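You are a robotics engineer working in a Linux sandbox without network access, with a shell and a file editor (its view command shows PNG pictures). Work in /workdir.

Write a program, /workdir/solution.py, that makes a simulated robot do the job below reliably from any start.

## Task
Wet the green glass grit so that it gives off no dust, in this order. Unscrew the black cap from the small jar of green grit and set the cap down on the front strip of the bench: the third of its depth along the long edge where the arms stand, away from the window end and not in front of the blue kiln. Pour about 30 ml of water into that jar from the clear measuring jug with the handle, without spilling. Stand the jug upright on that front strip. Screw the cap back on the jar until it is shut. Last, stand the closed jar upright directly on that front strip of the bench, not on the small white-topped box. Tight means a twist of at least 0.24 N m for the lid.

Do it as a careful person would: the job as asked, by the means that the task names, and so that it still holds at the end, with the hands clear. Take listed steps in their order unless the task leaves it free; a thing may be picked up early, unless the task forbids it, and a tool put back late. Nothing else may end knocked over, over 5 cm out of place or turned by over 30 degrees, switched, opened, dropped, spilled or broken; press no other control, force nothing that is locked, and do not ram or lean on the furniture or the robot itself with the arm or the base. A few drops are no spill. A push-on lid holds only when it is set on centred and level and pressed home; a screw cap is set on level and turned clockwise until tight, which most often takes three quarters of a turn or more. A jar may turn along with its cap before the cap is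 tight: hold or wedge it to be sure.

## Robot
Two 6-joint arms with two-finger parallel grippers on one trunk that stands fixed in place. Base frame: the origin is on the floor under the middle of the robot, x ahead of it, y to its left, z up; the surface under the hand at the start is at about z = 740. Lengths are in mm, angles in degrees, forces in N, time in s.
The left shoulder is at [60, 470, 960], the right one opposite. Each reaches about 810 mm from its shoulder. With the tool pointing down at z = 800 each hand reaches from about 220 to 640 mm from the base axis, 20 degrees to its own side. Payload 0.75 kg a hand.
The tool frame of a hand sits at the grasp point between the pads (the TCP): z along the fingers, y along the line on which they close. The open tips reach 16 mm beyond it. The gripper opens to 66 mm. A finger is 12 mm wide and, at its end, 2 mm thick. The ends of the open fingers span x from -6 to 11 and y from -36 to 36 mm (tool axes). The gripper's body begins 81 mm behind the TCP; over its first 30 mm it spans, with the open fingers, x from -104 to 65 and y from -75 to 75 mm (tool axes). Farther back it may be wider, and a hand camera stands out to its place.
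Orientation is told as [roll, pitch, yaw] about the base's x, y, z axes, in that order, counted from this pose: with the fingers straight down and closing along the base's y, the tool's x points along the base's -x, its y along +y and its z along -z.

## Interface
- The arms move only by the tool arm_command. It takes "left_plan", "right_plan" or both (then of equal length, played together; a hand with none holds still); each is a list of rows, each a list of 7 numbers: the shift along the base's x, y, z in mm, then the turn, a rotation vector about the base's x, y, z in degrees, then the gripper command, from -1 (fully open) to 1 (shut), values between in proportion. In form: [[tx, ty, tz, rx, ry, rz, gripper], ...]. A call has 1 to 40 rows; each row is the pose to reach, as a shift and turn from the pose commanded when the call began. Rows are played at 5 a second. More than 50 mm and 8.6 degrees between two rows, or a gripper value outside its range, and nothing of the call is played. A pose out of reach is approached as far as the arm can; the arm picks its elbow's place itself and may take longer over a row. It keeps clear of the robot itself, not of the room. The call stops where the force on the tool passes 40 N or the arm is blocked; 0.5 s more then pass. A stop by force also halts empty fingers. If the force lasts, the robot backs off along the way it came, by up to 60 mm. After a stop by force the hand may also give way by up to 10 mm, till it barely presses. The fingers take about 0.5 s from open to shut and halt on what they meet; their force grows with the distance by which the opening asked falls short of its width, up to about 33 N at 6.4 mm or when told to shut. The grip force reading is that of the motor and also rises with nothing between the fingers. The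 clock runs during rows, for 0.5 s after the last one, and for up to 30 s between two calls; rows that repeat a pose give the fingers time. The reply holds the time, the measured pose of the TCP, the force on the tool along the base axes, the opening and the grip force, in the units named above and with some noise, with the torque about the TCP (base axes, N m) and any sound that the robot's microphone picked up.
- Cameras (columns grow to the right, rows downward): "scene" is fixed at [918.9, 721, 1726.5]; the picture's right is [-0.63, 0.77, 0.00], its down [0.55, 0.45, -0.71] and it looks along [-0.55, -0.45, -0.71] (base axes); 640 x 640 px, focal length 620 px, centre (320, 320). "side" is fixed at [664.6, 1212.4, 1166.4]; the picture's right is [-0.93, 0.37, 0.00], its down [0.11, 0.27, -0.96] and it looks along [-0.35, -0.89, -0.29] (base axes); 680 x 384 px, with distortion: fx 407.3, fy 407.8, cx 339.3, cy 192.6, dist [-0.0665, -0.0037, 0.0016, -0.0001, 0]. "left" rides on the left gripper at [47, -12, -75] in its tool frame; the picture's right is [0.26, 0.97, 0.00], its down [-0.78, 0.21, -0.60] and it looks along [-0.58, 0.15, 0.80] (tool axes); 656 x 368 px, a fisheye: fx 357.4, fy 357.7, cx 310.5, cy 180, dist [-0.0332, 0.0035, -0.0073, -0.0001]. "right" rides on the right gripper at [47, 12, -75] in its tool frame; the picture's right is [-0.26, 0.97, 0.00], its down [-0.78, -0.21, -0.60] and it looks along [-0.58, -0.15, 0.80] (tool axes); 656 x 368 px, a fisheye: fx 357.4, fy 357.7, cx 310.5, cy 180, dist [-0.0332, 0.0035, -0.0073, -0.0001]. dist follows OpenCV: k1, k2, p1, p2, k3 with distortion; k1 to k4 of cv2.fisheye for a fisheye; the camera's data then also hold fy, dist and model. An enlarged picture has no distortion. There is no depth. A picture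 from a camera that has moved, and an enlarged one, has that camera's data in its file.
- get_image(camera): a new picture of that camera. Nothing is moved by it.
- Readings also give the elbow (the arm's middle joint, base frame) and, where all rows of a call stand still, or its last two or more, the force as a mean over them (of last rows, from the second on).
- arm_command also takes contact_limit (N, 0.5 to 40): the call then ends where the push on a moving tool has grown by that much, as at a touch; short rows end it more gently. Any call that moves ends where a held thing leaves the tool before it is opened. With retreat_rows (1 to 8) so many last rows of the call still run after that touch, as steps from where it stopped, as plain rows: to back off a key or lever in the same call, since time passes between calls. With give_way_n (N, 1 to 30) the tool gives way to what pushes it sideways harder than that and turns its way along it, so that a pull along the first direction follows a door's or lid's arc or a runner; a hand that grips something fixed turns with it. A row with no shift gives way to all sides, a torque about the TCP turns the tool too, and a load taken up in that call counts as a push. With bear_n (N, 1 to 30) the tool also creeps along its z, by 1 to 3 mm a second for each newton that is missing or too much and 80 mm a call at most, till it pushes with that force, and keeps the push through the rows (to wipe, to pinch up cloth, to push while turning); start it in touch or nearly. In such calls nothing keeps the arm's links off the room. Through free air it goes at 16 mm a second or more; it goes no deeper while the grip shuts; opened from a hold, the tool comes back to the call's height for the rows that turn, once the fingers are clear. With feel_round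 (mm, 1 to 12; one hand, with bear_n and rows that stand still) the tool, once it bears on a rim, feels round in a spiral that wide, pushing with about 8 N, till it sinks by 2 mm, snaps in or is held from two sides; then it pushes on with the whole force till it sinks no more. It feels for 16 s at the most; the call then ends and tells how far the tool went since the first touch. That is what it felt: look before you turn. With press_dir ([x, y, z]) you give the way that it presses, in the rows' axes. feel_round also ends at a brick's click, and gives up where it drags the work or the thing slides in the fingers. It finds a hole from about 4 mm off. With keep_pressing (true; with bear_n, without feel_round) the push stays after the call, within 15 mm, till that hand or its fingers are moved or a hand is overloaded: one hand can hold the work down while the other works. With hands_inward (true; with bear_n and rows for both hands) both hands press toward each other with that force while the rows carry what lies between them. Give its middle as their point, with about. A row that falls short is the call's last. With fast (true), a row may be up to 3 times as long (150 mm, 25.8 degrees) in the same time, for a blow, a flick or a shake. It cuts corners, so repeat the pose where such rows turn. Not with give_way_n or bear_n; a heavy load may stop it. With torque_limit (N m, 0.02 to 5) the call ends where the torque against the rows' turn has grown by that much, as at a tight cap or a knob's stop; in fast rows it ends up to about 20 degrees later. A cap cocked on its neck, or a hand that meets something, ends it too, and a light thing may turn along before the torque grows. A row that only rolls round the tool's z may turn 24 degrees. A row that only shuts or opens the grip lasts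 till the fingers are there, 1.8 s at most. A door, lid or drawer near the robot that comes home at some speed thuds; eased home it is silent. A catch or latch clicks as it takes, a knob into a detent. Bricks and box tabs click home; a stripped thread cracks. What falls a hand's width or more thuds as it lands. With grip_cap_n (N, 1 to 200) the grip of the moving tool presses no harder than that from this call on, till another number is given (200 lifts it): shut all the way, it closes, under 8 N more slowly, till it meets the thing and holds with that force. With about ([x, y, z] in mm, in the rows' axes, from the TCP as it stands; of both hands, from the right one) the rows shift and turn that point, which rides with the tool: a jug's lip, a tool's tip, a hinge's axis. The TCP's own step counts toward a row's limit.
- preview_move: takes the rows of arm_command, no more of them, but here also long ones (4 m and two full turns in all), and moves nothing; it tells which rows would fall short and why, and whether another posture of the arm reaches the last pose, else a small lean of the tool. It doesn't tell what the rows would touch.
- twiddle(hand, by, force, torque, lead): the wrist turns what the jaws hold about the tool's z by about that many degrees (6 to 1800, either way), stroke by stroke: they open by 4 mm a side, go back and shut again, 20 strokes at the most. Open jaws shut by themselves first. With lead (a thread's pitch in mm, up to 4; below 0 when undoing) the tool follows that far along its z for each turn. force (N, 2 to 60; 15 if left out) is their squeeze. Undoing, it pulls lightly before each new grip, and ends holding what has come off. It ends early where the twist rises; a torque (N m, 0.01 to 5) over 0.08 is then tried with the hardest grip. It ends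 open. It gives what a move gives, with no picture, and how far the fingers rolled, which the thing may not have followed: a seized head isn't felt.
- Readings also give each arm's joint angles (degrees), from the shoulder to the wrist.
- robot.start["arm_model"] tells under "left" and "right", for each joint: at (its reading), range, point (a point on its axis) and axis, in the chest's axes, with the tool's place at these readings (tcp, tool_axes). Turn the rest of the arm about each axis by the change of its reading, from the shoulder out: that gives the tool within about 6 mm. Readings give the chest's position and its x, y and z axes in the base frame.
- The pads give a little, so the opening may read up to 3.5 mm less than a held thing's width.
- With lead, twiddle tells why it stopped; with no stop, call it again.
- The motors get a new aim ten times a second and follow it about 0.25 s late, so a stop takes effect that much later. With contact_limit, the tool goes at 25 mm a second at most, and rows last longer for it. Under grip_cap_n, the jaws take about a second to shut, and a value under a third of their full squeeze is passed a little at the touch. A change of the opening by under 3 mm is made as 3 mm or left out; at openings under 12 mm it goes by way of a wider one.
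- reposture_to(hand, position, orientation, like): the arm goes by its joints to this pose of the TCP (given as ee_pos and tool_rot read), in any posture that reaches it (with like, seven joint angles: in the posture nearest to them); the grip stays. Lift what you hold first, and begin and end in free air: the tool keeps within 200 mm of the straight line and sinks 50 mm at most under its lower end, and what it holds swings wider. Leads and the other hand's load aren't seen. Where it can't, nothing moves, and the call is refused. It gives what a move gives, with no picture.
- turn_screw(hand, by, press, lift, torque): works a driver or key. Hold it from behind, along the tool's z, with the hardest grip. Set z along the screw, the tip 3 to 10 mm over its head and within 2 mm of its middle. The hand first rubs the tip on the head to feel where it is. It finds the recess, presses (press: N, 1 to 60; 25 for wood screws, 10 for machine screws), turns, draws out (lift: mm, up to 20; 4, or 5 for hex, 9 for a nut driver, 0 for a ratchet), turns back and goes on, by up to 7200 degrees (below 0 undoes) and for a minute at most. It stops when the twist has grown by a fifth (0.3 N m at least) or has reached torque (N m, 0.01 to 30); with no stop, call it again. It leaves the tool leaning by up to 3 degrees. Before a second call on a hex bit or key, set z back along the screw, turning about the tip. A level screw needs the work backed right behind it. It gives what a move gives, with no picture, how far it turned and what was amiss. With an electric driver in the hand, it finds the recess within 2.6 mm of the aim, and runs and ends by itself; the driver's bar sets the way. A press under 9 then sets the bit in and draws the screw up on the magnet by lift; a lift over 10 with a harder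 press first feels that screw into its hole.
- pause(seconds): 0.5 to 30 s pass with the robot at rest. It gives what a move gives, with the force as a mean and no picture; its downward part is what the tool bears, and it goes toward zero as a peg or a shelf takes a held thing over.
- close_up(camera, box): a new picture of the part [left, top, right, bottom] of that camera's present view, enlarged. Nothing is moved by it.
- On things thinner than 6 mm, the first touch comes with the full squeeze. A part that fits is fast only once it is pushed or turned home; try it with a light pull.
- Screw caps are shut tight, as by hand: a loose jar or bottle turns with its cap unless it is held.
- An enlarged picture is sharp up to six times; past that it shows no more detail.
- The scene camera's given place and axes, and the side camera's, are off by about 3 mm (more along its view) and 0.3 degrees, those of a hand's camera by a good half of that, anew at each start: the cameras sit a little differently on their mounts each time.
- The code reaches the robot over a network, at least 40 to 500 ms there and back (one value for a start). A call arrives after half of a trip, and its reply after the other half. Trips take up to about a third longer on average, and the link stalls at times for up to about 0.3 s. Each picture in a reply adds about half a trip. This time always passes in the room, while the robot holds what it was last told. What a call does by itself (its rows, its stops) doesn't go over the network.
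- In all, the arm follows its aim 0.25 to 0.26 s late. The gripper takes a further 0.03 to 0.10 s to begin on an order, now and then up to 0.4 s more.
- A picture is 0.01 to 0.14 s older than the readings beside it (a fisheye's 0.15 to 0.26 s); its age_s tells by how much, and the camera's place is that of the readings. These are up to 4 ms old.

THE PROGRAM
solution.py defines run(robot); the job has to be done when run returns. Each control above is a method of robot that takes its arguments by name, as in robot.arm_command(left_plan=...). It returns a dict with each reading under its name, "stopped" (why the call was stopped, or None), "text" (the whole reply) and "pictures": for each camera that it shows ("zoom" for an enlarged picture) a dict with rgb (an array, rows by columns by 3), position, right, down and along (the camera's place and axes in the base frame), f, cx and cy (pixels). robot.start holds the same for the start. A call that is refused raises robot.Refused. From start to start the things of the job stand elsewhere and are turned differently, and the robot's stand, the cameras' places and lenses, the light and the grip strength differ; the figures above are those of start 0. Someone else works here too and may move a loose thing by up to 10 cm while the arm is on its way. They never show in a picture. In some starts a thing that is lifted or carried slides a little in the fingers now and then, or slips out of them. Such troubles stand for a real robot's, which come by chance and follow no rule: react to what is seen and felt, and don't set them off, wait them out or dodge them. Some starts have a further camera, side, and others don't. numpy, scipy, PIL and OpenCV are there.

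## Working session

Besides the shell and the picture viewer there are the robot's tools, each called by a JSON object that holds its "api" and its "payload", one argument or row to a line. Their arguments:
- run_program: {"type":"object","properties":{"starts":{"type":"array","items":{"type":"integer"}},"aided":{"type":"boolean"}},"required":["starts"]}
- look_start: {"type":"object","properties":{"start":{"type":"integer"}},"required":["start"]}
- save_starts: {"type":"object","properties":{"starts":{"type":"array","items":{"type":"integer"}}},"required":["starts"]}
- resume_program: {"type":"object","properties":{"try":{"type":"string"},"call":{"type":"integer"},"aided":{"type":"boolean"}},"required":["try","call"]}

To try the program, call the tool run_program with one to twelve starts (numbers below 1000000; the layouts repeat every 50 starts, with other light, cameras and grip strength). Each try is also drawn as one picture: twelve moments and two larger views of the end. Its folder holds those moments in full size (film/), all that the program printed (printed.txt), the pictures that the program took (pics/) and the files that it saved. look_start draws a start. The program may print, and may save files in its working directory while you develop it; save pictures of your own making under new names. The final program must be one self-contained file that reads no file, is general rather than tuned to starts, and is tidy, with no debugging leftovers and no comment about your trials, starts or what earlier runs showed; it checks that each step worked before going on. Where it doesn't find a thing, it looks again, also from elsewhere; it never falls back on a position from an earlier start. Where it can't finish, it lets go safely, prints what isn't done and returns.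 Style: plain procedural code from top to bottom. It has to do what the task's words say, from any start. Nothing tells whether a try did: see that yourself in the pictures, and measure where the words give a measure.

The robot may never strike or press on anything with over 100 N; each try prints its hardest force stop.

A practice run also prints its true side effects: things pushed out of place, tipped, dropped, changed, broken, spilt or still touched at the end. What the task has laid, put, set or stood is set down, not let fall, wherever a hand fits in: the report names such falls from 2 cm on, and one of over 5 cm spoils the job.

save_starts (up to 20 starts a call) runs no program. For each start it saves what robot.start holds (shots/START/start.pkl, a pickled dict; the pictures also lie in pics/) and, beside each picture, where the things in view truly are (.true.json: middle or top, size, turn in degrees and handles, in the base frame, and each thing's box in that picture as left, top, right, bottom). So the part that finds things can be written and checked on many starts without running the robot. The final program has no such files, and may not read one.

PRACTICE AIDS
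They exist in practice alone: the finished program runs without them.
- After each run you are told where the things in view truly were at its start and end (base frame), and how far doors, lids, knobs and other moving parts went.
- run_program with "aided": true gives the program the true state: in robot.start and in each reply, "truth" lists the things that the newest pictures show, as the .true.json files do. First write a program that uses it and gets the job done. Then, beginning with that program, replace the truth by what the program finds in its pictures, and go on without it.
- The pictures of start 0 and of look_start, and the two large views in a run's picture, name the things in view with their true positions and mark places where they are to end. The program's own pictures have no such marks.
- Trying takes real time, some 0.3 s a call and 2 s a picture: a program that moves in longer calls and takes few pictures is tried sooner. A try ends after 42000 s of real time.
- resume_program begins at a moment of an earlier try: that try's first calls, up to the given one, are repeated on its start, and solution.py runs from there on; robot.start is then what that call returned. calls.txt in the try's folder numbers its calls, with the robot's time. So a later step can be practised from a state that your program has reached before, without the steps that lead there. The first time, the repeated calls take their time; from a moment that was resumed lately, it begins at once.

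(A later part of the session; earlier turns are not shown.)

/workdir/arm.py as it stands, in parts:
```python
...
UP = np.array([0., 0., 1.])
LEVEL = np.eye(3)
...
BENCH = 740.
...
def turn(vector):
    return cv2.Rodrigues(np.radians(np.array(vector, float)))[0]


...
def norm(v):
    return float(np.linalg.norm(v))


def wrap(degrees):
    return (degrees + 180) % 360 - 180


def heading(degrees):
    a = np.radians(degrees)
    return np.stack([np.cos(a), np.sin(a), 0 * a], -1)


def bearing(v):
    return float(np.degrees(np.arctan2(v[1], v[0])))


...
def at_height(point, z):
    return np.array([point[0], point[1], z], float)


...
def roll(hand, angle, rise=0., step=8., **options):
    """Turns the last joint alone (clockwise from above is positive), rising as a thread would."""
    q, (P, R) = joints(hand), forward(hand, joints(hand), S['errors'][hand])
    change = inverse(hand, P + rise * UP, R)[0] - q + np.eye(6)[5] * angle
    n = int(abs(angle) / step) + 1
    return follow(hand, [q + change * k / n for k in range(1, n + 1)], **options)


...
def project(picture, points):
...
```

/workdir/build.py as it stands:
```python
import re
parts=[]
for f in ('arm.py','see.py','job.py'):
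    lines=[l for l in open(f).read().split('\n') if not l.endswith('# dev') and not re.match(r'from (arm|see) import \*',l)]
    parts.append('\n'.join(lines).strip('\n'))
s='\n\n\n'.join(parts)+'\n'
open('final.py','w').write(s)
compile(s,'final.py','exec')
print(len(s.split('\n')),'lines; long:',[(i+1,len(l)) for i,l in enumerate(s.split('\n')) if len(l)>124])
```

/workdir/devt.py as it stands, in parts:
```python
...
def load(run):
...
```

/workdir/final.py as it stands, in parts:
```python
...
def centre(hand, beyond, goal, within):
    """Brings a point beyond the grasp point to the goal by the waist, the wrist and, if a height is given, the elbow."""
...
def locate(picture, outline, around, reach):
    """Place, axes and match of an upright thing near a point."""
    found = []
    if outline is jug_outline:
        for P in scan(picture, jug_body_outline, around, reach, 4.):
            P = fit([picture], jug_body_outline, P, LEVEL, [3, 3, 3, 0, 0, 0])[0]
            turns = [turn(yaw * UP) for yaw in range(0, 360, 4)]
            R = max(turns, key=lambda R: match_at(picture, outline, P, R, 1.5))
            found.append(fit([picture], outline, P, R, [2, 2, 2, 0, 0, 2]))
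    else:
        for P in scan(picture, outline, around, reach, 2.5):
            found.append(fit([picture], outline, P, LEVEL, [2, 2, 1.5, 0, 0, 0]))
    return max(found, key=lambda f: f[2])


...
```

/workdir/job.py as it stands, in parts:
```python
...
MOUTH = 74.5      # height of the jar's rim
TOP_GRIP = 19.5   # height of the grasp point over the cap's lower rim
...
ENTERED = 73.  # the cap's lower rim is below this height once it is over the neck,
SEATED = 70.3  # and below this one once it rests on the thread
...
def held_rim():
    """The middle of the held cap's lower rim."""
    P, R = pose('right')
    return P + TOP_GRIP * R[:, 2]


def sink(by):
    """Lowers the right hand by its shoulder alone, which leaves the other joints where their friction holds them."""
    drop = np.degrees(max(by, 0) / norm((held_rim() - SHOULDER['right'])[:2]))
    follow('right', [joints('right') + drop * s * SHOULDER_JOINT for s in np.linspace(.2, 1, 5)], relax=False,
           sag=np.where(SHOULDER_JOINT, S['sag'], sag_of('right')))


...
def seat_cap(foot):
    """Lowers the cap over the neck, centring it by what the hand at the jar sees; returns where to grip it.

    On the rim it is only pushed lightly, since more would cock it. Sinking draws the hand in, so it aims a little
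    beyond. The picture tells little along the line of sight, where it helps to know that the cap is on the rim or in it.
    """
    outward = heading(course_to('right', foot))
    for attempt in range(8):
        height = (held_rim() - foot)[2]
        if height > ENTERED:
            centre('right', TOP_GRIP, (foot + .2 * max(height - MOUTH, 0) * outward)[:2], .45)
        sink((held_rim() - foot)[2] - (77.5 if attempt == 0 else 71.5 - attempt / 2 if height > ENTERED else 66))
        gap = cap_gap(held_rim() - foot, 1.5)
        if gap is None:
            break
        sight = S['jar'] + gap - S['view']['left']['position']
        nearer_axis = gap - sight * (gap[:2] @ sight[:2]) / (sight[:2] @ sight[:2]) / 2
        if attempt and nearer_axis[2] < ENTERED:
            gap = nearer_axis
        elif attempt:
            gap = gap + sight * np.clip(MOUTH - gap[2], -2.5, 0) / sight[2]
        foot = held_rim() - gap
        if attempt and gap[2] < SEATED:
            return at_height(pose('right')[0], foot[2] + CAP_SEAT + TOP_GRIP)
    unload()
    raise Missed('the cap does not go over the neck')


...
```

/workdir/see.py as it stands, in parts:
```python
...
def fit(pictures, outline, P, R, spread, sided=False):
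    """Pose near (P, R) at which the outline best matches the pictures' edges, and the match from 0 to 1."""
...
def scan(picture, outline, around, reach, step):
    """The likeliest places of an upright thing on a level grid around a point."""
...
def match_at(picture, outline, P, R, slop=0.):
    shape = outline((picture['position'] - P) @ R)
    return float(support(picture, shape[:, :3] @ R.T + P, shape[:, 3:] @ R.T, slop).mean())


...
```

```bash
cd /workdir; python3 - <<'E'
def sub(f,a,b,n=1):
    s=open(f).read(); assert s.count(a)==n,(f,a,s.count(a)); open(f,'w').write(s.replace(a,b))
sub('job.py','''        if height > ENTERED:
            centre('right', TOP_GRIP, (foot + .2 * max(height - MOUTH, 0) * outward)[:2], .45)
        sink((held_rim() - foot)[2] - (77.5 if attempt == 0 else 71.5 - attempt / 2 if height > ENTERED else 66))
''','''        entered = attempt > 0 and height < ENTERED
        if not entered:
            centre('right', TOP_GRIP, (foot + .2 * max(height - MOUTH, 0) * outward)[:2], .45)
        sink((held_rim() - foot)[2] - (66 if entered else 71.5 - attempt / 2 if attempt else 77.5))
''')
sub('job.py',"        if attempt and gap[2] < SEATED:","        if entered and gap[2] < SEATED:")
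sub('job.py','''    On the rim it is only pushed lightly, since more would cock it. Sinking draws the hand in, so it aims a little
    beyond. The picture tells little along the line of sight, where it helps to know that the cap is on the rim or in it.
''','''    On the rim it is only pushed lightly, since more would cock it; once over the neck it is pressed onto the thread.
    Sinking draws the hand in, so it aims a little beyond. The picture tells little along the line of sight, where it
    helps to know that the cap is on the rim or in it.
''')
E
cat wrap_cap.py
for d in runs/049_*; do echo "== $d $(grep -m1 -o 'jug \[[^]]*\]' $d/out.txt)"; awk '/CHECKPOINT ready_jug/{exit} /examine .* jug/{printf "%s:%s/%s ", $2,$(NF-1),$NF} /rim \[/{printf "[turn] "} /CHECKPOINT survey/{printf "| "} /find_box/{printf "box=%s ",$2}' $d/out.txt; echo; awk '/CHECKPOINT shut_jar/{s=1} s&&/(grip|shift|carry_jar|set_down|lower) /{printf "%s ",$NF} s&&/true  jar/{match($0,/jar \[[^]]*\]/); split(substr($0,RSTART+5,RLENGTH-6),a,", "); printf "(z%s t%s) ",a[3],a[5]}' $d/out.txt; echo; done; awk '$2+0>0&&$1+0>0{if($2-t>7)print t,$0; t=$2}' runs/049_start410/out.txt | cut -c1-70
```

```text
import sys,os; sys.path.insert(0,'/workdir')
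import arm, see, job, devt
from job import *
def body():
    job.work(STEPS[:3])
    for k in range(3):
        print('ROUND',k)
        job.work([(job.shut_jar,'shut')]); job.let_go()
def run(robot):
    arm.begin(robot); devt.install(see,job); devt.dev(body)
== runs/049_start1003 jug [468, 162, 812, 1, 0]
box=0.79 left:1/0.54 | left:1/0.6 [turn] left:-153/0.36 left:70/0.7 
65.8 50.2 50.2 (z870 t1) 50.2 (z875 t0) 50.2 (z836 t0) 50.2 (z777 t0) 
== runs/049_start221 jug [422, 82, 812, -43, 0]
box=0.51 left:165/0.42 | left:-44/0.6 [turn] left:-39/0.44 left:63/0.6 [turn] left:-57/0.38 left:80/0.63 
66.0 49.6 (z843 t0) 49.6 (z871 t1) 49.6 (z877 t1) 49.6 (z835 t0) 49.6 (z777 t0) 
== runs/049_start304 jug [463, -17, 812, 9, 0]
box=0.22 box=0.75 box=0.43 left:164/0.51 | left:7/0.56 [turn] left:-109/0.47 left:78/0.69 
65.8 49.8 49.8 (z871 t1) 49.8 (z874 t0) 49.8 (z834 t0) 49.8 (z777 t0) 
== runs/049_start331 jug [318, 41, 812, -98, 0]
box=0.58 left:-97/0.59 | left:-98/0.62 [turn] left:176/0.43 left:48/0.62 
65.8 50.7 50.7 (z873 t1) 50.7 (z876 t0) 50.7 (z832 t1) 50.7 (z777 t0) 
== runs/049_start410 jug [381, 150, 812, 134, 0]
box=0.61 left:134/0.54 | left:134/0.62 [turn] left:-27/0.39 left:73/0.58 
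65.6 50.5 50.5 (z870 t1) 50.5 (z875 t0) 50.5 (z833 t0) 50.5 (z777 t0) 
== runs/049_start416 jug [362, 244, 812, 153, 0]
box=0.19 box=0.56 box=0.61 left:-153/0.56 | left:168/0.56 [turn] left:-30/0.49 left:56/0.65 
65.9 49.8 49.8 (z869 t1) 49.8 (z879 t1) 49.8 (z834 t0) 49.8 (z777 t0) 
== runs/049_start432 jug [411, 117, 812, 38, 0]
box=0.87 left:169/0.44 | left:38/0.65 [turn] left:-113/0.29 scene:-98/0.44 left:70/0.69 
66.0 50.5 50.5 (z869 t1) 50.5 (z875 t0) 50.5 (z836 t1) 50.5 (z777 t0) 
== runs/049_start433 jug [301, 81, 812, -25, 0]
box=0.52 left:145/0.43 | left:-24/0.68 [turn] left:-23/0.57 left:47/0.63 
65.5 50.2 50.2 (z873 t1) 50.2 (z879 t1) 50.2 (z834 t0) 50.2 (z777 t0) 
== runs/049_start453 jug [468, 162, 812, 1, 0]
box=1.05 left:-160/0.43 | left:-169/0.48 [turn] left:-9/0.46 left:-114/0.64 [turn] left:-69/0.34 left:74/0.67 
65.8 51.1 51.1 (z872 t1) 51.1 (z874 t0) 51.1 (z833 t0) 51.0 (z777 t0) 
== runs/049_start61 jug [370, 185, 812, 159, 0]
box=0.69 left:158/0.62 | left:174/0.52 [turn] left:-24/0.41 left:57/0.6 
65.9 50.3 50.3 (z874 t1) 50.3 (z875 t0) 50.3 (z833 t0) 50.3 (z777 t0) 
230.1 111 237.3 l dash<pour              [ 472.1   18.  1003.9] q [  6
237.3 114 244.5 l dash<pour              [ 470.8   11.4 1008.2] q [  6
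244.5 117 252.0 l dash<pour              [ 467.1    2.9 1014.4] q [  6
252.0 120 259.3 l dash<pour              [ 465.4   -1.1 1018.7] q [  6
```

```bash
cd /workdir; cat > t76.py <<'E'
import glob,pickle,numpy as np,devt,arm,see
from arm import *
out=[]
for d in sorted(glob.glob('runs/04[59]_*')):
    for e in devt.load(d[5:]):
        if e['tag']!='examine' or not e['truth']: continue
        t=e['truth'].get('measuring jug'); p=e['picture']
        if not t or t['tilt']>3 or t['centre'][2]>816: continue
        foot=at_height(np.array(t['centre'])-14*heading(t['yaw']),BENCH)
        uv=project(p,foot+75*UP); size=np.array(p['rgb'].shape[1::-1])
        radius=size.max()/2/p['f']*norm(foot+75*UP-p['position'])
        if radius>120 and np.abs(uv/size-.5).max()<.3:
            p={k:v for k,v in p.items() if isinstance(k,str)}
            out.append(dict(run=d[5:],call=e['call'],cam=e['camera'],pic=p,foot=foot,yaw=t['yaw']))
pickle.dump(out,open('jugs.pkl','wb')); print(len(out))
E
python3 t76.py
cat > t77.py <<'E'
import pickle,numpy as np,time,arm,see
from see import *
from multiprocessing import Pool
np.set_printoptions(precision=1,suppress=True,linewidth=220)
L=pickle.load(open('jugs.pkl','rb'))
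def variants(e):
    pic=e['pic']; out=[]
    for rank,P in enumerate(scan(pic,jug_body_outline,e['foot']+[5,-4,0],25,4.)):
        P,_,m=fit([pic],jug_body_outline,P,LEVEL,[3,3,3,0,0,0])
        yaws=np.arange(0,360,3.)
        s=np.array([match_at(pic,jug_outline,P,turn(y*UP),1.5) for y in yaws])
        peaks=np.flatnonzero((s>=np.roll(s,1))&(s>=np.roll(s,-1))); peaks=peaks[np.argsort(-s[peaks])][:5]
        for k,i in enumerate(peaks):
            Q,R,mm=fit([pic],jug_outline,P,turn(yaws[i]*UP),[2,2,2,0,0,2])
            out.append((rank,k,round(m,2),round(wrap(bearing(R[:,0])-e['yaw'])),round(mm,3),round(norm((Q-e['foot'])[:2]))))
    return out
with Pool(4) as p: V=p.map(variants,L)
pickle.dump(V,open('jugv.pkl','wb'))
for e,v in zip(L,V):
    old=max((x for x in v if x[1]==0),key=lambda x:x[4]); new=max(v,key=lambda x:x[4])
    if abs(old[3])>5 or abs(new[3])>5 or old!=new and abs(old[3]-new[3])>3:
        print(e['run'],e['call'],e['cam'],'yaw',e['yaw'],'dist',round(norm(e['pic']['position']-e['foot'])),'old',old,'new',new,'right',max([x for x in v if abs(x[3])<6] or [(0,)*6],key=lambda x:x[4]))
E
time python3 t77.py
```

```text
130
045_start1003 12 left_zoom yaw 1.0 dist 257 old (1, 0, 0.33, -50, 0.345, 16) new (1, 0, 0.33, -50, 0.345, 16) right (0, 3, 0.35, 3, 0.34, 6)
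045_start304 10 left_zoom yaw 9.0 dist 470 old (0, 0, 0.56, 154, 0.473, 13) new (0, 0, 0.56, 154, 0.473, 13) right (0, 2, 0.56, 3, 0.47, 13)
045_start304 14 left_zoom yaw 9.0 dist 258 old (0, 0, 0.59, -102, 0.439, 13) new (0, 2, 0.59, 12, 0.458, 12) right (0, 4, 0.59, 2, 0.445, 13)
045_start304 26 left_zoom yaw 9.0 dist 266 old (0, 0, 0.52, -104, 0.479, 11) new (0, 1, 0.52, 3, 0.481, 11) right (0, 1, 0.52, 3, 0.481, 11)
045_start304 112 right_zoom yaw 78.0 dist 729 old (0, 0, 0.49, -142, 0.413, 23) new (0, 1, 0.49, 4, 0.473, 22) right (0, 1, 0.49, 4, 0.473, 22)
045_start304 115 right_zoom yaw 78.0 dist 729 old (0, 0, 0.49, -139, 0.41, 24) new (0, 1, 0.49, 4, 0.442, 20) right (0, 1, 0.49, 4, 0.442, 20)
045_start317 12 left_zoom yaw 73.0 dist 260 old (0, 0, 0.49, 168, 0.476, 9) new (0, 0, 0.49, 168, 0.476, 9) right (0, 4, 0.49, 0, 0.429, 10)
045_start329 12 left_zoom yaw -107.0 dist 257 old (0, 0, 0.55, -71, 0.457, 11) new (0, 0, 0.55, -71, 0.457, 11) right (0, 0, 0, 0, 0, 0)
045_start331 12 left_zoom yaw -98.0 dist 255 old (0, 0, 0.54, -86, 0.433, 7) new (0, 2, 0.54, -1, 0.467, 7) right (0, 2, 0.54, -1, 0.467, 7)
045_start60 12 left_zoom yaw 134.0 dist 259 old (0, 0, 0.51, -164, 0.471, 18) new (0, 0, 0.51, -164, 0.471, 18) right (0, 1, 0.51, -1, 0.458, 18)
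049_start1003 14 left_zoom yaw 1.0 dist 258 old (0, 0, 0.44, -35, 0.343, 7) new (0, 0, 0.44, -35, 0.343, 7) right (0, 0, 0, 0, 0, 0)
049_start221 8 left_zoom yaw -43.0 dist 437 old (0, 0, 0.44, -152, 0.42, 8) new (0, 0, 0.44, -152, 0.42, 8) right (0, 1, 0.44, 0, 0.404, 7)
049_start221 31 left_zoom yaw 63.0 dist 260 old (0, 0, 0.37, -120, 0.375, 8) new (0, 0, 0.37, -120, 0.375, 8) right (0, 0, 0, 0, 0, 0)
049_start221 106 right_zoom yaw 80.0 dist 675 old (0, 0, 0.51, -146, 0.447, 9) new (0, 0, 0.51, -146, 0.447, 9) right (0, 1, 0.51, 1, 0.447, 8)
049_start304 12 left_zoom yaw 9.0 dist 475 old (0, 0, 0.6, 155, 0.515, 4) new (0, 0, 0.6, 155, 0.515, 4) right (0, 2, 0.6, -1, 0.505, 3)
049_start304 18 left_zoom yaw 9.0 dist 263 old (0, 0, 0.49, -118, 0.47, 4) new (0, 0, 0.49, -118, 0.47, 4) right (0, 2, 0.49, -1, 0.419, 3)
049_start304 89 right_zoom yaw 79.0 dist 718 old (0, 0, 0.49, -144, 0.419, 19) new (0, 1, 0.49, 1, 0.482, 11) right (0, 1, 0.49, 1, 0.482, 11)
049_start304 92 right_zoom yaw 79.0 dist 718 old (0, 0, 0.5, -145, 0.439, 6) new (0, 1, 0.5, 0, 0.49, 6) right (0, 1, 0.5, 0, 0.49, 6)
049_start331 14 left_zoom yaw -98.0 dist 253 old (0, 0, 0.55, -86, 0.432, 9) new (0, 1, 0.55, 0, 0.438, 6) right (0, 1, 0.55, 0, 0.438, 6)
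049_start410 14 left_zoom yaw 134.0 dist 258 old (0, 0, 0.42, -161, 0.391, 12) new (0, 0, 0.42, -161, 0.391, 12) right (0, 1, 0.42, -1, 0.377, 12)
049_start433 8 left_zoom yaw -25.0 dist 436 old (0, 0, 0.46, 170, 0.428, 19) new (0, 0, 0.46, 170, 0.428, 19) right (0, 1, 0.46, 0, 0.399, 19)
049_start453 8 left_zoom yaw 1.0 dist 421 old (0, 0, 0.61, -167, 0.423, 9) new (0, 2, 0.61, 1, 0.494, 9) right (0, 2, 0.61, 1, 0.494, 9)
049_start453 10 left_zoom yaw 1.0 dist 434 old (0, 0, 0.6, -170, 0.482, 8) new (0, 2, 0.6, 1, 0.528, 9) right (0, 2, 0.6, 1, 0.528, 9)
049_start453 14 left_zoom yaw 1.0 dist 263 old (0, 0, 0.46, -10, 0.462, 9) new (0, 1, 0.46, -1, 0.471, 8) right (0, 1, 0.46, -1, 0.471, 8)
049_start453 31 left_zoom yaw -115.0 dist 256 old (0, 0, 0.38, -74, 0.304, 9) new (0, 1, 0.38, 41, 0.343, 7) right (0, 0, 0, 0, 0, 0)
049_start61 14 left_zoom yaw 159.0 dist 262 old (0, 0, 0.42, 177, 0.407, 16) new (0, 0, 0.42, 177, 0.407, 16) right (0, 3, 0.42, 0, 0.372, 16)
real	1m25.598s
user	2m46.176s
sys	0m1.287s
```

```bash
cd /workdir; python3 - <<'E'
def sub(f,a,b,n=1):
    s=open(f).read(); assert s.count(a)==n,(f,a,s.count(a)); open(f,'w').write(s.replace(a,b))
sub('see.py','''            turns = [turn(yaw * UP) for yaw in range(0, 360, 4)]
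            R = max(turns, key=lambda R: match_at(picture, outline, P, R, 1.5))
            found.append(fit([picture], outline, P, R, [2, 2, 2, 0, 0, 2]))
''','''            turns = np.array([turn(yaw * UP) for yaw in range(0, 360, 3)])
            score = np.array([match_at(picture, outline, P, R, 1.5) for R in turns])
            peaks = (score >= np.roll(score, 1)) & (score >= np.roll(score, -1))
            for R in turns[peaks][np.argsort(-score[peaks])[:3]]:
                found.append(fit([picture], outline, P, R, [2, 2, 2, 0, 0, 2]))
''')
E
python3 build.py; cat > t78.py <<'E'
import pickle,numpy as np,arm,see,time
from see import *
from multiprocessing import Pool
L=[e for e in pickle.load(open('jugs.pkl','rb')) if e['cam']=='left_zoom' and norm(e['pic']['position']-e['foot'])>300]
def one(e):
    t=time.process_time(); o=[]
    for d in ([0,0,0],[7,-9,0],[-10,3,0]):
        P,R,m=locate(e['pic'],jug_outline,e['foot']+d,25); o.append((round(wrap(bearing(R[:,0])-e['yaw'])),round(m,2)))
    return e['run'],e['call'],e['yaw'],o,round((time.process_time()-t)/3,1)
with Pool(4) as p: V=p.map(one,L)
print(len(V),'cpu',np.mean([v[4] for v in V]))
for v in V:
    if max(abs(x[0]) for x in v[3])>4: print(v)
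E
python3 t78.py; cp wrap_cap.py solution.py
```

```text
1516 lines; long: []
76 cpu 0.8421052631578947
('045_start304', 10, 9.0, [(154, 0.47), (154, 0.47), (154, 0.47)], 0.9)
('049_start221', 8, -43.0, [(-152, 0.42), (-152, 0.42), (-152, 0.42)], 0.7)
('049_start304', 12, 9.0, [(155, 0.52), (155, 0.52), (155, 0.52)], 0.7)
('049_start433', 8, -25.0, [(170, 0.43), (170, 0.43), (170, 0.43)], 1.2)
```

{"api": "run_program", "payload": {
  "starts": [61,329,331,209,436,427,413,430],
  "aided": true
}}

```text
start 61: the program ran to its end; ended at 733 s after 460 calls; force stops 0; side effects: none; picture: runs/050_start61/film.png
truly, at the start (base frame, mm): green frit jar middle [380.0, -200.0, 842.0], turned -90.0 degrees; lid middle [380.0, -200.0, 876.0], turned -90.0 degrees; bench front strip top [400.0, 100.0, 740.0], turned -90.0 degrees; measuring jug middle [370.0, 185.0, 812.0], turned 159.0 degrees; dark lens box middle [380.0, -200.0, 773.0], turned -90.0 degrees; ultraviolet lamp slider middle [555.0, -79.0, 769.0], slid to -0.0 (shut 0.0, open 8.0); lighter button middle [555.0, 187.0, 761.0], slid to -0.0 (shut 0.0, open 6.0); ultraviolet hand lamp middle [555.0, -77.0, 754.0], turned -90.0 degrees
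truly, at the end (base frame, mm): green frit jar middle [378.0, -201.0, 842.0], turned -91.0 degrees; lid middle [378.0, -201.0, 876.0], turned 179.0 degrees; bench front strip top [400.0, 100.0, 740.0], turned -90.0 degrees; measuring jug middle [429.0, 191.0, 812.0], turned 70.0 degrees; dark lens box middle [380.0, -199.0, 773.0], turned -90.0 degrees; coral base on its handle middle [574.0, 491.0, 767.0], turned -90.0 degrees; lighter button middle [555.0, 187.0, 761.0], slid to -0.0 (shut 0.0, open 6.0); spark lighter middle [555.0, 157.0, 750.0], turned -90.0 degrees; scrap glass tin middle [600.0, -385.0, 770.0], turned -90.0 degrees; quench jar middle [625.0, -280.0, 790.0], turned -90.0 degrees; lid middle [635.0, -195.0, 810.0], turned -90.0 degrees; coral rod end middle [608.0, -385.0, 747.0], turned -84.0 degrees; white rod end middle [624.0, -385.0, 747.0], turned -76.0 degrees; ultraviolet lamp slider middle [555.0, -79.0, 769.0], slid to -0.0 (shut 0.0, open 8.0); coral frit jar middle [635.0, -195.0, 776.0], turned -90.0 degrees; glass mashing tweezers middle [600.0, 175.0, 748.0], turned -90.0 degrees
truly, parts that move: ultraviolet lamp slider slides from 0 (shut) to 8 (open) mm: -0 at the start, -0 to -0 on the way, -0 at the end; lighter button slides from 0 (shut) to 6 (open) mm: -0 at the start, -0 to -0 on the way, -0 at the end; tweezer arm turns from 0 (shut) to 5 (open) degrees: -0 at the start, -0 to -0 on the way, -0 at the end; kiln door turns from 0 (shut) to 92 (open) degrees: 0 at the start, 0 to 0 on the way, 0 at the end; kiln rod flap turns from 0 (shut) to 120 (open) degrees: -0 at the start, -0 to -0 on the way, -0 at the end; top drawer slides from 0 (shut) to 290 (open) mm: 0 at the start, 0 to 0 on the way, 0 at the end

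start 329: the program ran to its end; ended at 663 s after 406 calls; force stops 0; side effects: none; picture: runs/050_start329/film.png
truly, at the start (base frame, mm): green frit jar middle [330.0, -200.0, 842.0], turned -90.0 degrees; lid middle [330.0, -200.0, 876.0], turned -90.0 degrees; bench front strip top [350.0, 100.0, 740.0], turned -90.0 degrees; measuring jug middle [335.0, 60.0, 812.0], turned -107.0 degrees; dark lens box middle [330.0, -200.0, 773.0], turned -90.0 degrees; ultraviolet lamp slider middle [505.0, -79.0, 769.0], slid to -0.0 (shut 0.0, open 8.0); lighter button middle [505.0, 187.0, 761.0], slid to -0.0 (shut 0.0, open 6.0); ultraviolet hand lamp middle [505.0, -77.0, 754.0], turned -90.0 degrees; spark lighter middle [505.0, 157.0, 750.0], turned -90.0 degrees; lid middle [585.0, -195.0, 810.0], turned -90.0 degrees; glass mashing tweezers middle [550.0, 175.0, 748.0], turned -90.0 degrees; tweezer arm middle [562.0, 153.0, 748.0], turned to -0.0 degrees (shut 0.0, open 5.0); quench jar middle [575.0, -280.0, 790.0], turned -90.0 degrees
truly, at the end (base frame, mm): green frit jar middle [329.0, -189.0, 842.0], turned -81.0 degrees; lid middle [329.0, -189.0, 876.0], turned 160.0 degrees; bench front strip top [350.0, 100.0, 740.0], turned -90.0 degrees; measuring jug middle [381.0, 103.0, 812.0], turned 50.0 degrees; dark lens box middle [330.0, -198.0, 773.0], turned -90.0 degrees; lighter button middle [505.0, 187.0, 761.0], slid to -0.0 (shut 0.0, open 6.0); coral base on its handle middle [524.0, 491.0, 767.0], turned -90.0 degrees; spark lighter middle [505.0, 157.0, 750.0], turned -90.0 degrees; cobalt rod end middle [526.0, -385.0, 747.0], turned -100.0 degrees; scrap glass tin middle [550.0, -385.0, 770.0], turned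 -90.0 degrees; quench jar middle [575.0, -280.0, 790.0], turned -90.0 degrees; sea green rod end middle [542.0, -385.0, 747.0], turned -92.0 degrees; lid middle [585.0, -195.0, 810.0], turned -90.0 degrees; coral rod end middle [558.0, -385.0, 747.0], turned -84.0 degrees; white rod end middle [574.0, -385.0, 747.0], turned -76.0 degrees; glass mashing tweezers middle [550.0, 175.0, 748.0], turned -90.0 degrees
truly, parts that move: ultraviolet lamp slider slides from 0 (shut) to 8 (open) mm: -0 at the start, -0 to -0 on the way, -0 at the end; lighter button slides from 0 (shut) to 6 (open) mm: -0 at the start, -0 to -0 on the way, -0 at the end; tweezer arm turns from 0 (shut) to 5 (open) degrees: -0 at the start, -0 to -0 on the way, -0 at the end

start 331: the program ran to its end; ended at 890 s after 514 calls; force stops 0; side effects: none; picture: runs/050_start331/film.png
truly, at the start (base frame, mm): green frit jar middle [330.0, -200.0, 842.0], turned -90.0 degrees; lid middle [330.0, -200.0, 876.0], turned -90.0 degrees; bench front strip top [350.0, 100.0, 740.0], turned -90.0 degrees; measuring jug middle [318.0, 41.0, 812.0], turned -98.0 degrees; ultraviolet lamp slider middle [505.0, -79.0, 769.0], slid to -0.0 (shut 0.0, open 8.0); dark lens box middle [330.0, -200.0, 773.0], turned -90.0 degrees; lighter button middle [505.0, 187.0, 761.0], slid to -0.0 (shut 0.0, open 6.0); ultraviolet hand lamp middle [505.0, -77.0, 754.0], turned -90.0 degrees; spark lighter middle [505.0, 158.0, 750.0], turned -90.0 degrees; glass mashing tweezers middle [550.0, 175.0, 748.0], turned -90.0 degrees; tweezer arm middle [562.0, 153.0, 748.0], turned to -0.0 degrees (shut 0.0, open 5.0)
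truly, at the end (base frame, mm): green frit jar middle [324.0, -202.0, 842.0], turned -95.0 degrees; lid middle [324.0, -202.0, 876.0], turned -168.0 degrees; bench front strip top [350.0, 100.0, 740.0], turned -90.0 degrees; measuring jug middle [386.0, 114.0, 812.0], turned 53.0 degrees; dark lens box middle [329.0, -198.0, 773.0], turned -90.0 degrees; quench jar middle [575.0, -280.0, 790.0], turned -90.0 degrees; scrap glass tin middle [550.0, -385.0, 770.0], turned -90.0 degrees; coral base on its handle middle [524.0, 491.0, 767.0], turned -90.0 degrees; lighter button middle [505.0, 187.0, 761.0], slid to -0.0 (shut 0.0, open 6.0); lid middle [585.0, -195.0, 810.0], turned -90.0 degrees; spark lighter middle [505.0, 158.0, 750.0], turned -90.0 degrees; coral rod end middle [558.0, -385.0, 747.0], turned -84.0 degrees; white rod end middle [574.0, -385.0, 747.0], turned -76.0 degrees; coral frit jar middle [585.0, -195.0, 776.0], turned -90.0 degrees; glass mashing tweezers middle [550.0, 175.0, 748.0], turned -90.0 degrees; lid middle [600.0, -130.0, 810.0], turned -90.0 degrees
truly, parts that move: ultraviolet lamp slider slides from 0 (shut) to 8 (open) mm: -0 at the start, -0 to -0 on the way, -0 at the end; lighter button slides from 0 (shut) to 6 (open) mm: -0 at the start, -0 to -0 on the way, -0 at the end; tweezer arm turns from 0 (shut) to 5 (open) degrees: -0 at the start, -0 to -0 on the way, -0 at the end; kiln door turns from 0 (shut) to 92 (open) degrees: 0 at the start, 0 to 0 on the way, 0 at the end; kiln rod flap turns from 0 (shut) to 120 (open) degrees: -0 at the start, -0 to -0 on the way, -0 at the end; top drawer slides from 0 (shut) to 290 (open) mm: 0 at the start, 0 to 0 on the way, 0 at the end

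start 209: the program ran to its end; ended at 791 s after 413 calls; force stops 0; side effects: none; picture: runs/050_start209/film.png
truly, at the start (base frame, mm): green frit jar middle [380.0, -150.0, 842.0], turned -90.0 degrees; lid middle [380.0, -150.0, 876.0], turned -90.0 degrees; bench front strip top [400.0, 150.0, 740.0], turned -90.0 degrees; measuring jug middle [433.0, 142.0, 812.0], turned -103.0 degrees; dark lens box middle [380.0, -150.0, 773.0], turned -90.0 degrees; ultraviolet lamp slider middle [555.0, -29.0, 769.0], slid to -0.0 (shut 0.0, open 8.0); ultraviolet hand lamp middle [555.0, -27.0, 754.0], turned -90.0 degrees
truly, at the end (base frame, mm): green frit jar middle [376.0, -155.0, 842.0], turned -89.0 degrees; lid middle [376.0, -155.0, 876.0], turned 178.0 degrees; bench front strip top [400.0, 150.0, 740.0], turned -90.0 degrees; measuring jug middle [436.0, 163.0, 812.0], turned 62.0 degrees; dark lens box middle [380.0, -148.0, 773.0], turned -90.0 degrees; lighter button middle [555.0, 237.0, 761.0], slid to -0.0 (shut 0.0, open 6.0); spark lighter middle [555.0, 207.0, 750.0], turned -90.0 degrees; cobalt rod end middle [576.0, -335.0, 747.0], turned -100.0 degrees; scrap glass tin middle [600.0, -335.0, 770.0], turned -90.0 degrees; sea green rod end middle [592.0, -335.0, 747.0], turned -92.0 degrees; glass mashing tweezers middle [600.0, 225.0, 748.0], turned -90.0 degrees; coral base on its handle middle [574.0, 541.0, 767.0], turned -90.0 degrees; coral rod end middle [608.0, -335.0, 747.0], turned -84.0 degrees; quench jar middle [625.0, -230.0, 790.0], turned -90.0 degrees; tweezer arm middle [612.0, 203.0, 748.0], turned to -0.0 degrees (shut 0.0, open 5.0); white rod end middle [624.0, -335.0, 747.0], turned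 -76.0 degrees
truly, parts that move: ultraviolet lamp slider slides from 0 (shut) to 8 (open) mm: -0 at the start, -0 to -0 on the way, -0 at the end; lighter button slides from 0 (shut) to 6 (open) mm: -0 at the start, -0 to -0 on the way, -0 at the end; tweezer arm turns from 0 (shut) to 5 (open) degrees: -0 at the start, -0 to -0 on the way, -0 at the end; kiln rod flap turns from 0 (shut) to 120 (open) degrees: -0 at the start, -0 to -0 on the way, -0 at the end

start 436: the program ran to its end; ended at 720 s after 397 calls; force stops 0; side effects: none; picture: runs/050_start436/film.png
truly, at the start (base frame, mm): green frit jar middle [330.0, -150.0, 842.0], turned -90.0 degrees; lid middle [330.0, -150.0, 876.0], turned -90.0 degrees; bench front strip top [350.0, 150.0, 740.0], turned -90.0 degrees; measuring jug middle [321.0, 222.0, 812.0], turned -157.0 degrees; dark lens box middle [330.0, -150.0, 773.0], turned -90.0 degrees; ultraviolet lamp slider middle [505.0, -29.0, 769.0], slid to -0.0 (shut 0.0, open 8.0); ultraviolet hand lamp middle [505.0, -27.0, 754.0], turned -90.0 degrees; lid middle [585.0, -145.0, 810.0], turned -90.0 degrees; lighter button middle [505.0, 237.0, 761.0], slid to -0.0 (shut 0.0, open 6.0); lid middle [600.0, -80.0, 810.0], turned -90.0 degrees; spark lighter middle [505.0, 208.0, 750.0], turned -90.0 degrees; quench jar middle [575.0, -230.0, 790.0], turned -90.0 degrees
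truly, at the end (base frame, mm): green frit jar middle [309.0, -160.0, 842.0], turned -91.0 degrees; lid middle [309.0, -160.0, 876.0], turned -177.0 degrees; bench front strip top [350.0, 150.0, 740.0], turned -90.0 degrees; measuring jug middle [391.0, 131.0, 812.0], turned 51.0 degrees; dark lens box middle [329.0, -148.0, 773.0], turned -90.0 degrees; lighter button middle [505.0, 237.0, 761.0], slid to -0.0 (shut 0.0, open 6.0); spark lighter middle [505.0, 208.0, 750.0], turned -90.0 degrees; scrap glass tin middle [550.0, -335.0, 770.0], turned -90.0 degrees; coral rod end middle [558.0, -335.0, 747.0], turned -84.0 degrees; quench jar middle [575.0, -230.0, 790.0], turned -90.0 degrees; coral base on its handle middle [524.0, 541.0, 767.0], turned -90.0 degrees; glass mashing tweezers middle [550.0, 225.0, 748.0], turned -90.0 degrees; white rod end middle [574.0, -335.0, 747.0], turned -76.0 degrees; tweezer arm middle [562.0, 203.0, 748.0], turned to -0.0 degrees (shut 0.0, open 5.0); lid middle [585.0, -145.0, 810.0], turned -90.0 degrees; tungsten pick middle [595.0, 240.0, 747.0], turned -90.0 degrees
truly, parts that move: ultraviolet lamp slider slides from 0 (shut) to 8 (open) mm: -0 at the start, -0 to -0 on the way, -0 at the end; lighter button slides from 0 (shut) to 6 (open) mm: -0 at the start, -0 to -0 on the way, -0 at the end; tweezer arm turns from 0 (shut) to 5 (open) degrees: -0 at the start, -0 to -0 on the way, -0 at the end; kiln rod flap turns from 0 (shut) to 120 (open) degrees: -0 at the start, -0 to -0 on the way, -0 at the end; kiln door turns from 0 (shut) to 92 (open) degrees: 0 at the start, 0 to 0 on the way, 0 at the end

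start 427: the program ran to its end; ended at 742 s after 414 calls; force stops 0; side effects: none; picture: runs/050_start427/film.png
truly, at the start (base frame, mm): green frit jar middle [380.0, -150.0, 842.0], turned -90.0 degrees; lid middle [380.0, -150.0, 876.0], turned -90.0 degrees; bench front strip top [400.0, 150.0, 740.0], turned -90.0 degrees; measuring jug middle [381.0, 192.0, 812.0], turned -79.0 degrees; dark lens box middle [380.0, -150.0, 773.0], turned -90.0 degrees; ultraviolet lamp slider middle [555.0, -29.0, 769.0], slid to -0.0 (shut 0.0, open 8.0); ultraviolet hand lamp middle [555.0, -27.0, 754.0], turned -90.0 degrees
truly, at the end (base frame, mm): green frit jar middle [378.0, -154.0, 842.0], turned -91.0 degrees; lid middle [378.0, -154.0, 876.0], turned -173.0 degrees; bench front strip top [400.0, 150.0, 740.0], turned -90.0 degrees; measuring jug middle [425.0, 168.0, 812.0], turned 67.0 degrees; dark lens box middle [380.0, -148.0, 773.0], turned -90.0 degrees; lighter button middle [555.0, 237.0, 761.0], slid to -0.0 (shut 0.0, open 6.0); spark lighter middle [555.0, 208.0, 750.0], turned -90.0 degrees; cobalt rod end middle [576.0, -335.0, 747.0], turned -100.0 degrees; scrap glass tin middle [600.0, -335.0, 770.0], turned -90.0 degrees; sea green rod end middle [592.0, -335.0, 747.0], turned -92.0 degrees; coral base on its handle middle [574.0, 541.0, 767.0], turned -90.0 degrees; coral rod end middle [608.0, -335.0, 747.0], turned -84.0 degrees; quench jar middle [625.0, -230.0, 790.0], turned -90.0 degrees; glass mashing tweezers middle [600.0, 225.0, 748.0], turned -90.0 degrees; white rod end middle [624.0, -335.0, 747.0], turned -76.0 degrees; lid middle [635.0, -145.0, 810.0], turned -90.0 degrees
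truly, parts that move: ultraviolet lamp slider slides from 0 (shut) to 8 (open) mm: -0 at the start, -0 to -0 on the way, -0 at the end; lighter button slides from 0 (shut) to 6 (open) mm: -0 at the start, -0 to -0 on the way, -0 at the end; tweezer arm turns from 0 (shut) to 5 (open) degrees: -0 at the start, -0 to -0 on the way, -0 at the end; kiln rod flap turns from 0 (shut) to 120 (open) degrees: -0 at the start, -0 to -0 on the way, -0 at the end

start 413: the program ran to its end; ended at 642 s after 414 calls; force stops 0; side effects: none; picture: runs/050_start413/film.png
truly, at the start (base frame, mm): green frit jar middle [330.0, -100.0, 842.0], turned -90.0 degrees; lid middle [330.0, -100.0, 876.0], turned -90.0 degrees; bench front strip top [350.0, 200.0, 740.0], turned -90.0 degrees; measuring jug middle [357.0, 220.0, 812.0], turned 147.0 degrees; dark lens box middle [330.0, -100.0, 773.0], turned -90.0 degrees; lighter button middle [505.0, 287.0, 761.0], slid to -0.0 (shut 0.0, open 6.0); ultraviolet lamp slider middle [505.0, 21.0, 769.0], slid to -0.0 (shut 0.0, open 8.0); lid middle [585.0, -95.0, 810.0], turned -90.0 degrees; spark lighter middle [505.0, 257.0, 750.0], turned -90.0 degrees; ultraviolet hand lamp middle [505.0, 23.0, 754.0], turned -90.0 degrees; lid middle [600.0, -30.0, 810.0], turned -90.0 degrees; glass mashing tweezers middle [550.0, 275.0, 748.0], turned -90.0 degrees; tweezer arm middle [562.0, 253.0, 748.0], turned to -0.0 degrees (shut 0.0, open 5.0); quench jar middle [575.0, -180.0, 790.0], turned -90.0 degrees; coral frit jar middle [585.0, -95.0, 776.0], turned -90.0 degrees
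truly, at the end (base frame, mm): green frit jar middle [318.0, -101.0, 842.0], turned -92.0 degrees; lid middle [318.0, -101.0, 876.0], turned 178.0 degrees; bench front strip top [350.0, 200.0, 740.0], turned -90.0 degrees; measuring jug middle [404.0, 178.0, 812.0], turned 51.0 degrees; lighter button middle [505.0, 287.0, 761.0], slid to -0.0 (shut 0.0, open 6.0); spark lighter middle [505.0, 257.0, 750.0], turned -90.0 degrees; dark lens box middle [329.0, -100.0, 773.0], turned -90.0 degrees; scrap glass tin middle [550.0, -285.0, 770.0], turned -90.0 degrees; glass mashing tweezers middle [550.0, 275.0, 748.0], turned -90.0 degrees; kiln door middle [610.0, -534.0, 918.0], turned to 0.0 degrees (shut 0.0, open 92.0); coral rod end middle [558.0, -285.0, 747.0], turned -84.0 degrees; tweezer arm middle [562.0, 253.0, 748.0], turned to -0.0 degrees (shut 0.0, open 5.0); white rod end middle [574.0, -285.0, 747.0], turned -76.0 degrees; quench jar middle [575.0, -180.0, 790.0], turned -90.0 degrees; kiln rod flap middle [584.0, -550.0, 843.0], turned to -0.0 degrees (shut 0.0, open 120.0); tungsten pick middle [595.0, 290.0, 747.0], turned -90.0 degrees
truly, parts that move: lighter button slides from 0 (shut) to 6 (open) mm: -0 at the start, -0 to -0 on the way, -0 at the end; ultraviolet lamp slider slides from 0 (shut) to 8 (open) mm: -0 at the start, -0 to -0 on the way, -0 at the end; tweezer arm turns from 0 (shut) to 5 (open) degrees: -0 at the start, -0 to -0 on the way, -0 at the end; kiln door turns from 0 (shut) to 92 (open) degrees: 0 at the start, 0 to 0 on the way, 0 at the end; kiln rod flap turns from 0 (shut) to 120 (open) degrees: -0 at the start, -0 to -0 on the way, -0 at the end

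start 430: the program ran to its end; ended at 747 s after 444 calls; force stops 0; side effects: none; picture: runs/050_start430/film.png
truly, at the start (base frame, mm): green frit jar middle [430.0, -150.0, 842.0], turned -90.0 degrees; lid middle [430.0, -150.0, 876.0], turned -90.0 degrees; bench front strip top [450.0, 150.0, 740.0], turned -90.0 degrees; measuring jug middle [421.0, 63.0, 812.0], turned -72.0 degrees; dark lens box middle [430.0, -150.0, 773.0], turned -90.0 degrees
truly, at the end (base frame, mm): green frit jar middle [431.0, -150.0, 842.0], turned -84.0 degrees; lid middle [431.0, -150.0, 876.0], turned -179.0 degrees; bench front strip top [450.0, 150.0, 740.0], turned -90.0 degrees; measuring jug middle [483.0, 225.0, 812.0], turned 70.0 degrees; dark lens box middle [429.0, -148.0, 773.0], turned -90.0 degrees; lighter button middle [605.0, 237.0, 761.0], slid to -0.0 (shut 0.0, open 6.0); spark lighter middle [605.0, 208.0, 750.0], turned -90.0 degrees; scrap glass tin middle [650.0, -335.0, 770.0], turned -90.0 degrees; coral base on its handle middle [624.0, 541.0, 767.0], turned -90.0 degrees; glass mashing tweezers middle [650.0, 225.0, 748.0], turned -90.0 degrees; quench jar middle [675.0, -230.0, 790.0], turned -90.0 degrees; white rod end middle [674.0, -335.0, 747.0], turned -76.0 degrees
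truly, parts that move: ultraviolet lamp slider slides from 0 (shut) to 8 (open) mm: -0 at the start, -0 to -0 on the way, -0 at the end; lighter button slides from 0 (shut) to 6 (open) mm: -0 at the start, -0 to -0 on the way, -0 at the end; tweezer arm turns from 0 (shut) to 5 (open) degrees: -0 at the start, -0 to -0 on the way, -0 at the end; kiln door turns from 0 (shut) to 92 (open) degrees: 0 at the start, 0 to 0 on the way, 0 at the end; kiln rod flap turns from 0 (shut) to 120 (open) degrees: -0 at the start, -0 to -0 on the way, -0 at the end; top drawer slides from 0 (shut) to 290 (open) mm: 0 at the start, 0 to 0 on the way, 0 at the end
```

```bash
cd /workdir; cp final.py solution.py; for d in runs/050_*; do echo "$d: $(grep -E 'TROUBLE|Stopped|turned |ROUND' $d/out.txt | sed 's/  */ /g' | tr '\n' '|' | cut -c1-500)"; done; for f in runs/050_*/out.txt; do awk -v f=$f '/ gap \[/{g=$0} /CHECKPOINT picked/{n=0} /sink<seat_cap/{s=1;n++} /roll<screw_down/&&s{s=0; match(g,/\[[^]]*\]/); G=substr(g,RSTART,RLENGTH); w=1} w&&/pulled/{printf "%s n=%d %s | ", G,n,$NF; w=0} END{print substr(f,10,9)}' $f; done
```

```text
runs/050_start209: ROUND 0| turned 273 slit -0.01|ROUND 1| turned 268 slit 0.17|ROUND 2| turned 266 slit 0.0|
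runs/050_start329: ROUND 0| turned 266 slit -0.01|ROUND 1| turned 265 slit 0.15|ROUND 2| turned 265 slit 0.15|
runs/050_start331: ROUND 0| turned 268 slit -0.03|ROUND 1|TROUBLE shut_jar the cap does not go over the neck| turned 282 slit -0.02|ROUND 2|TROUBLE shut_jar the jar was not in the middle of the box| turned 265 slit -0.02|
runs/050_start413: ROUND 0| turned 263 slit 0.09|ROUND 1| turned 262 slit -0.02|ROUND 2| turned 269 slit 0.17|
runs/050_start427: ROUND 0| turned 266 slit 0.12|ROUND 1| turned 264 slit 0.11|ROUND 2| turned 267 slit -0.0|
runs/050_start430: ROUND 0| turned 272 slit 0.09|ROUND 1| turned 269 slit 0.19|ROUND 2|TROUBLE shut_jar the jar was not in the middle of the box| turned 266 slit 0.03|
runs/050_start436: ROUND 0| turned 266 slit -0.03|ROUND 1| turned 262 slit 0.1|ROUND 2| turned 268 slit -0.03|
runs/050_start61: ROUND 0| turned 266 slit -0.01|ROUND 1| turned 270 slit -0.02|ROUND 2|TROUBLE shut_jar the jar was not in the middle of the box| turned 265 slit -0.01|
[ 0.1 -0.  67.7] n=3 2.7 | [ 0.1  0.1 68. ] n=3 2.8 | [ 0. -0. 68.] n=3 2.2 | start209/
[ 0.2 -0.  67.8] n=4 3.5 | [-0.1  0.3 68.2] n=3 3.6 | [ 0.   0.  67.9] n=3 3.6 | start329/
[ 0.4  3.1 70.8] n=4 1.8 | [ 0.4  1.8 69.6] n=4 1.8 | [ 0.2  2.7 70.2] n=4 2.6 | start331/
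[ 0.2 -0.2 67.6] n=3 2.9 | [ 0.1  0.8 68.6] n=4 2.5 | [ 0.1  0.2 68.1] n=3 3.0 | start413/
[ 0.1  0.2 68.1] n=3 2.3 | [-0.1  0.2 68. ] n=3 2.7 | [ 0.1  0.3 68.1] n=4 2.8 | start427/
[ 0.   0.9 68.5] n=2 2.6 | [-0.   0.4 68.2] n=4 2.6 | [ 0.   0.3 67.9] n=4 2.7 | start430/
[ 0.   0.1 68. ] n=3 3.4 | [ 0.2  0.3 68. ] n=3 3.2 | [ 0.2  0.6 68.4] n=3 2.9 | start436/
[ 0.1 -0.3 67.6] n=4 2.0 | [ 0.  -0.  67.9] n=4 2.4 | [ 0.2 -0.4 67.4] n=3 2.1 | start61/o
```

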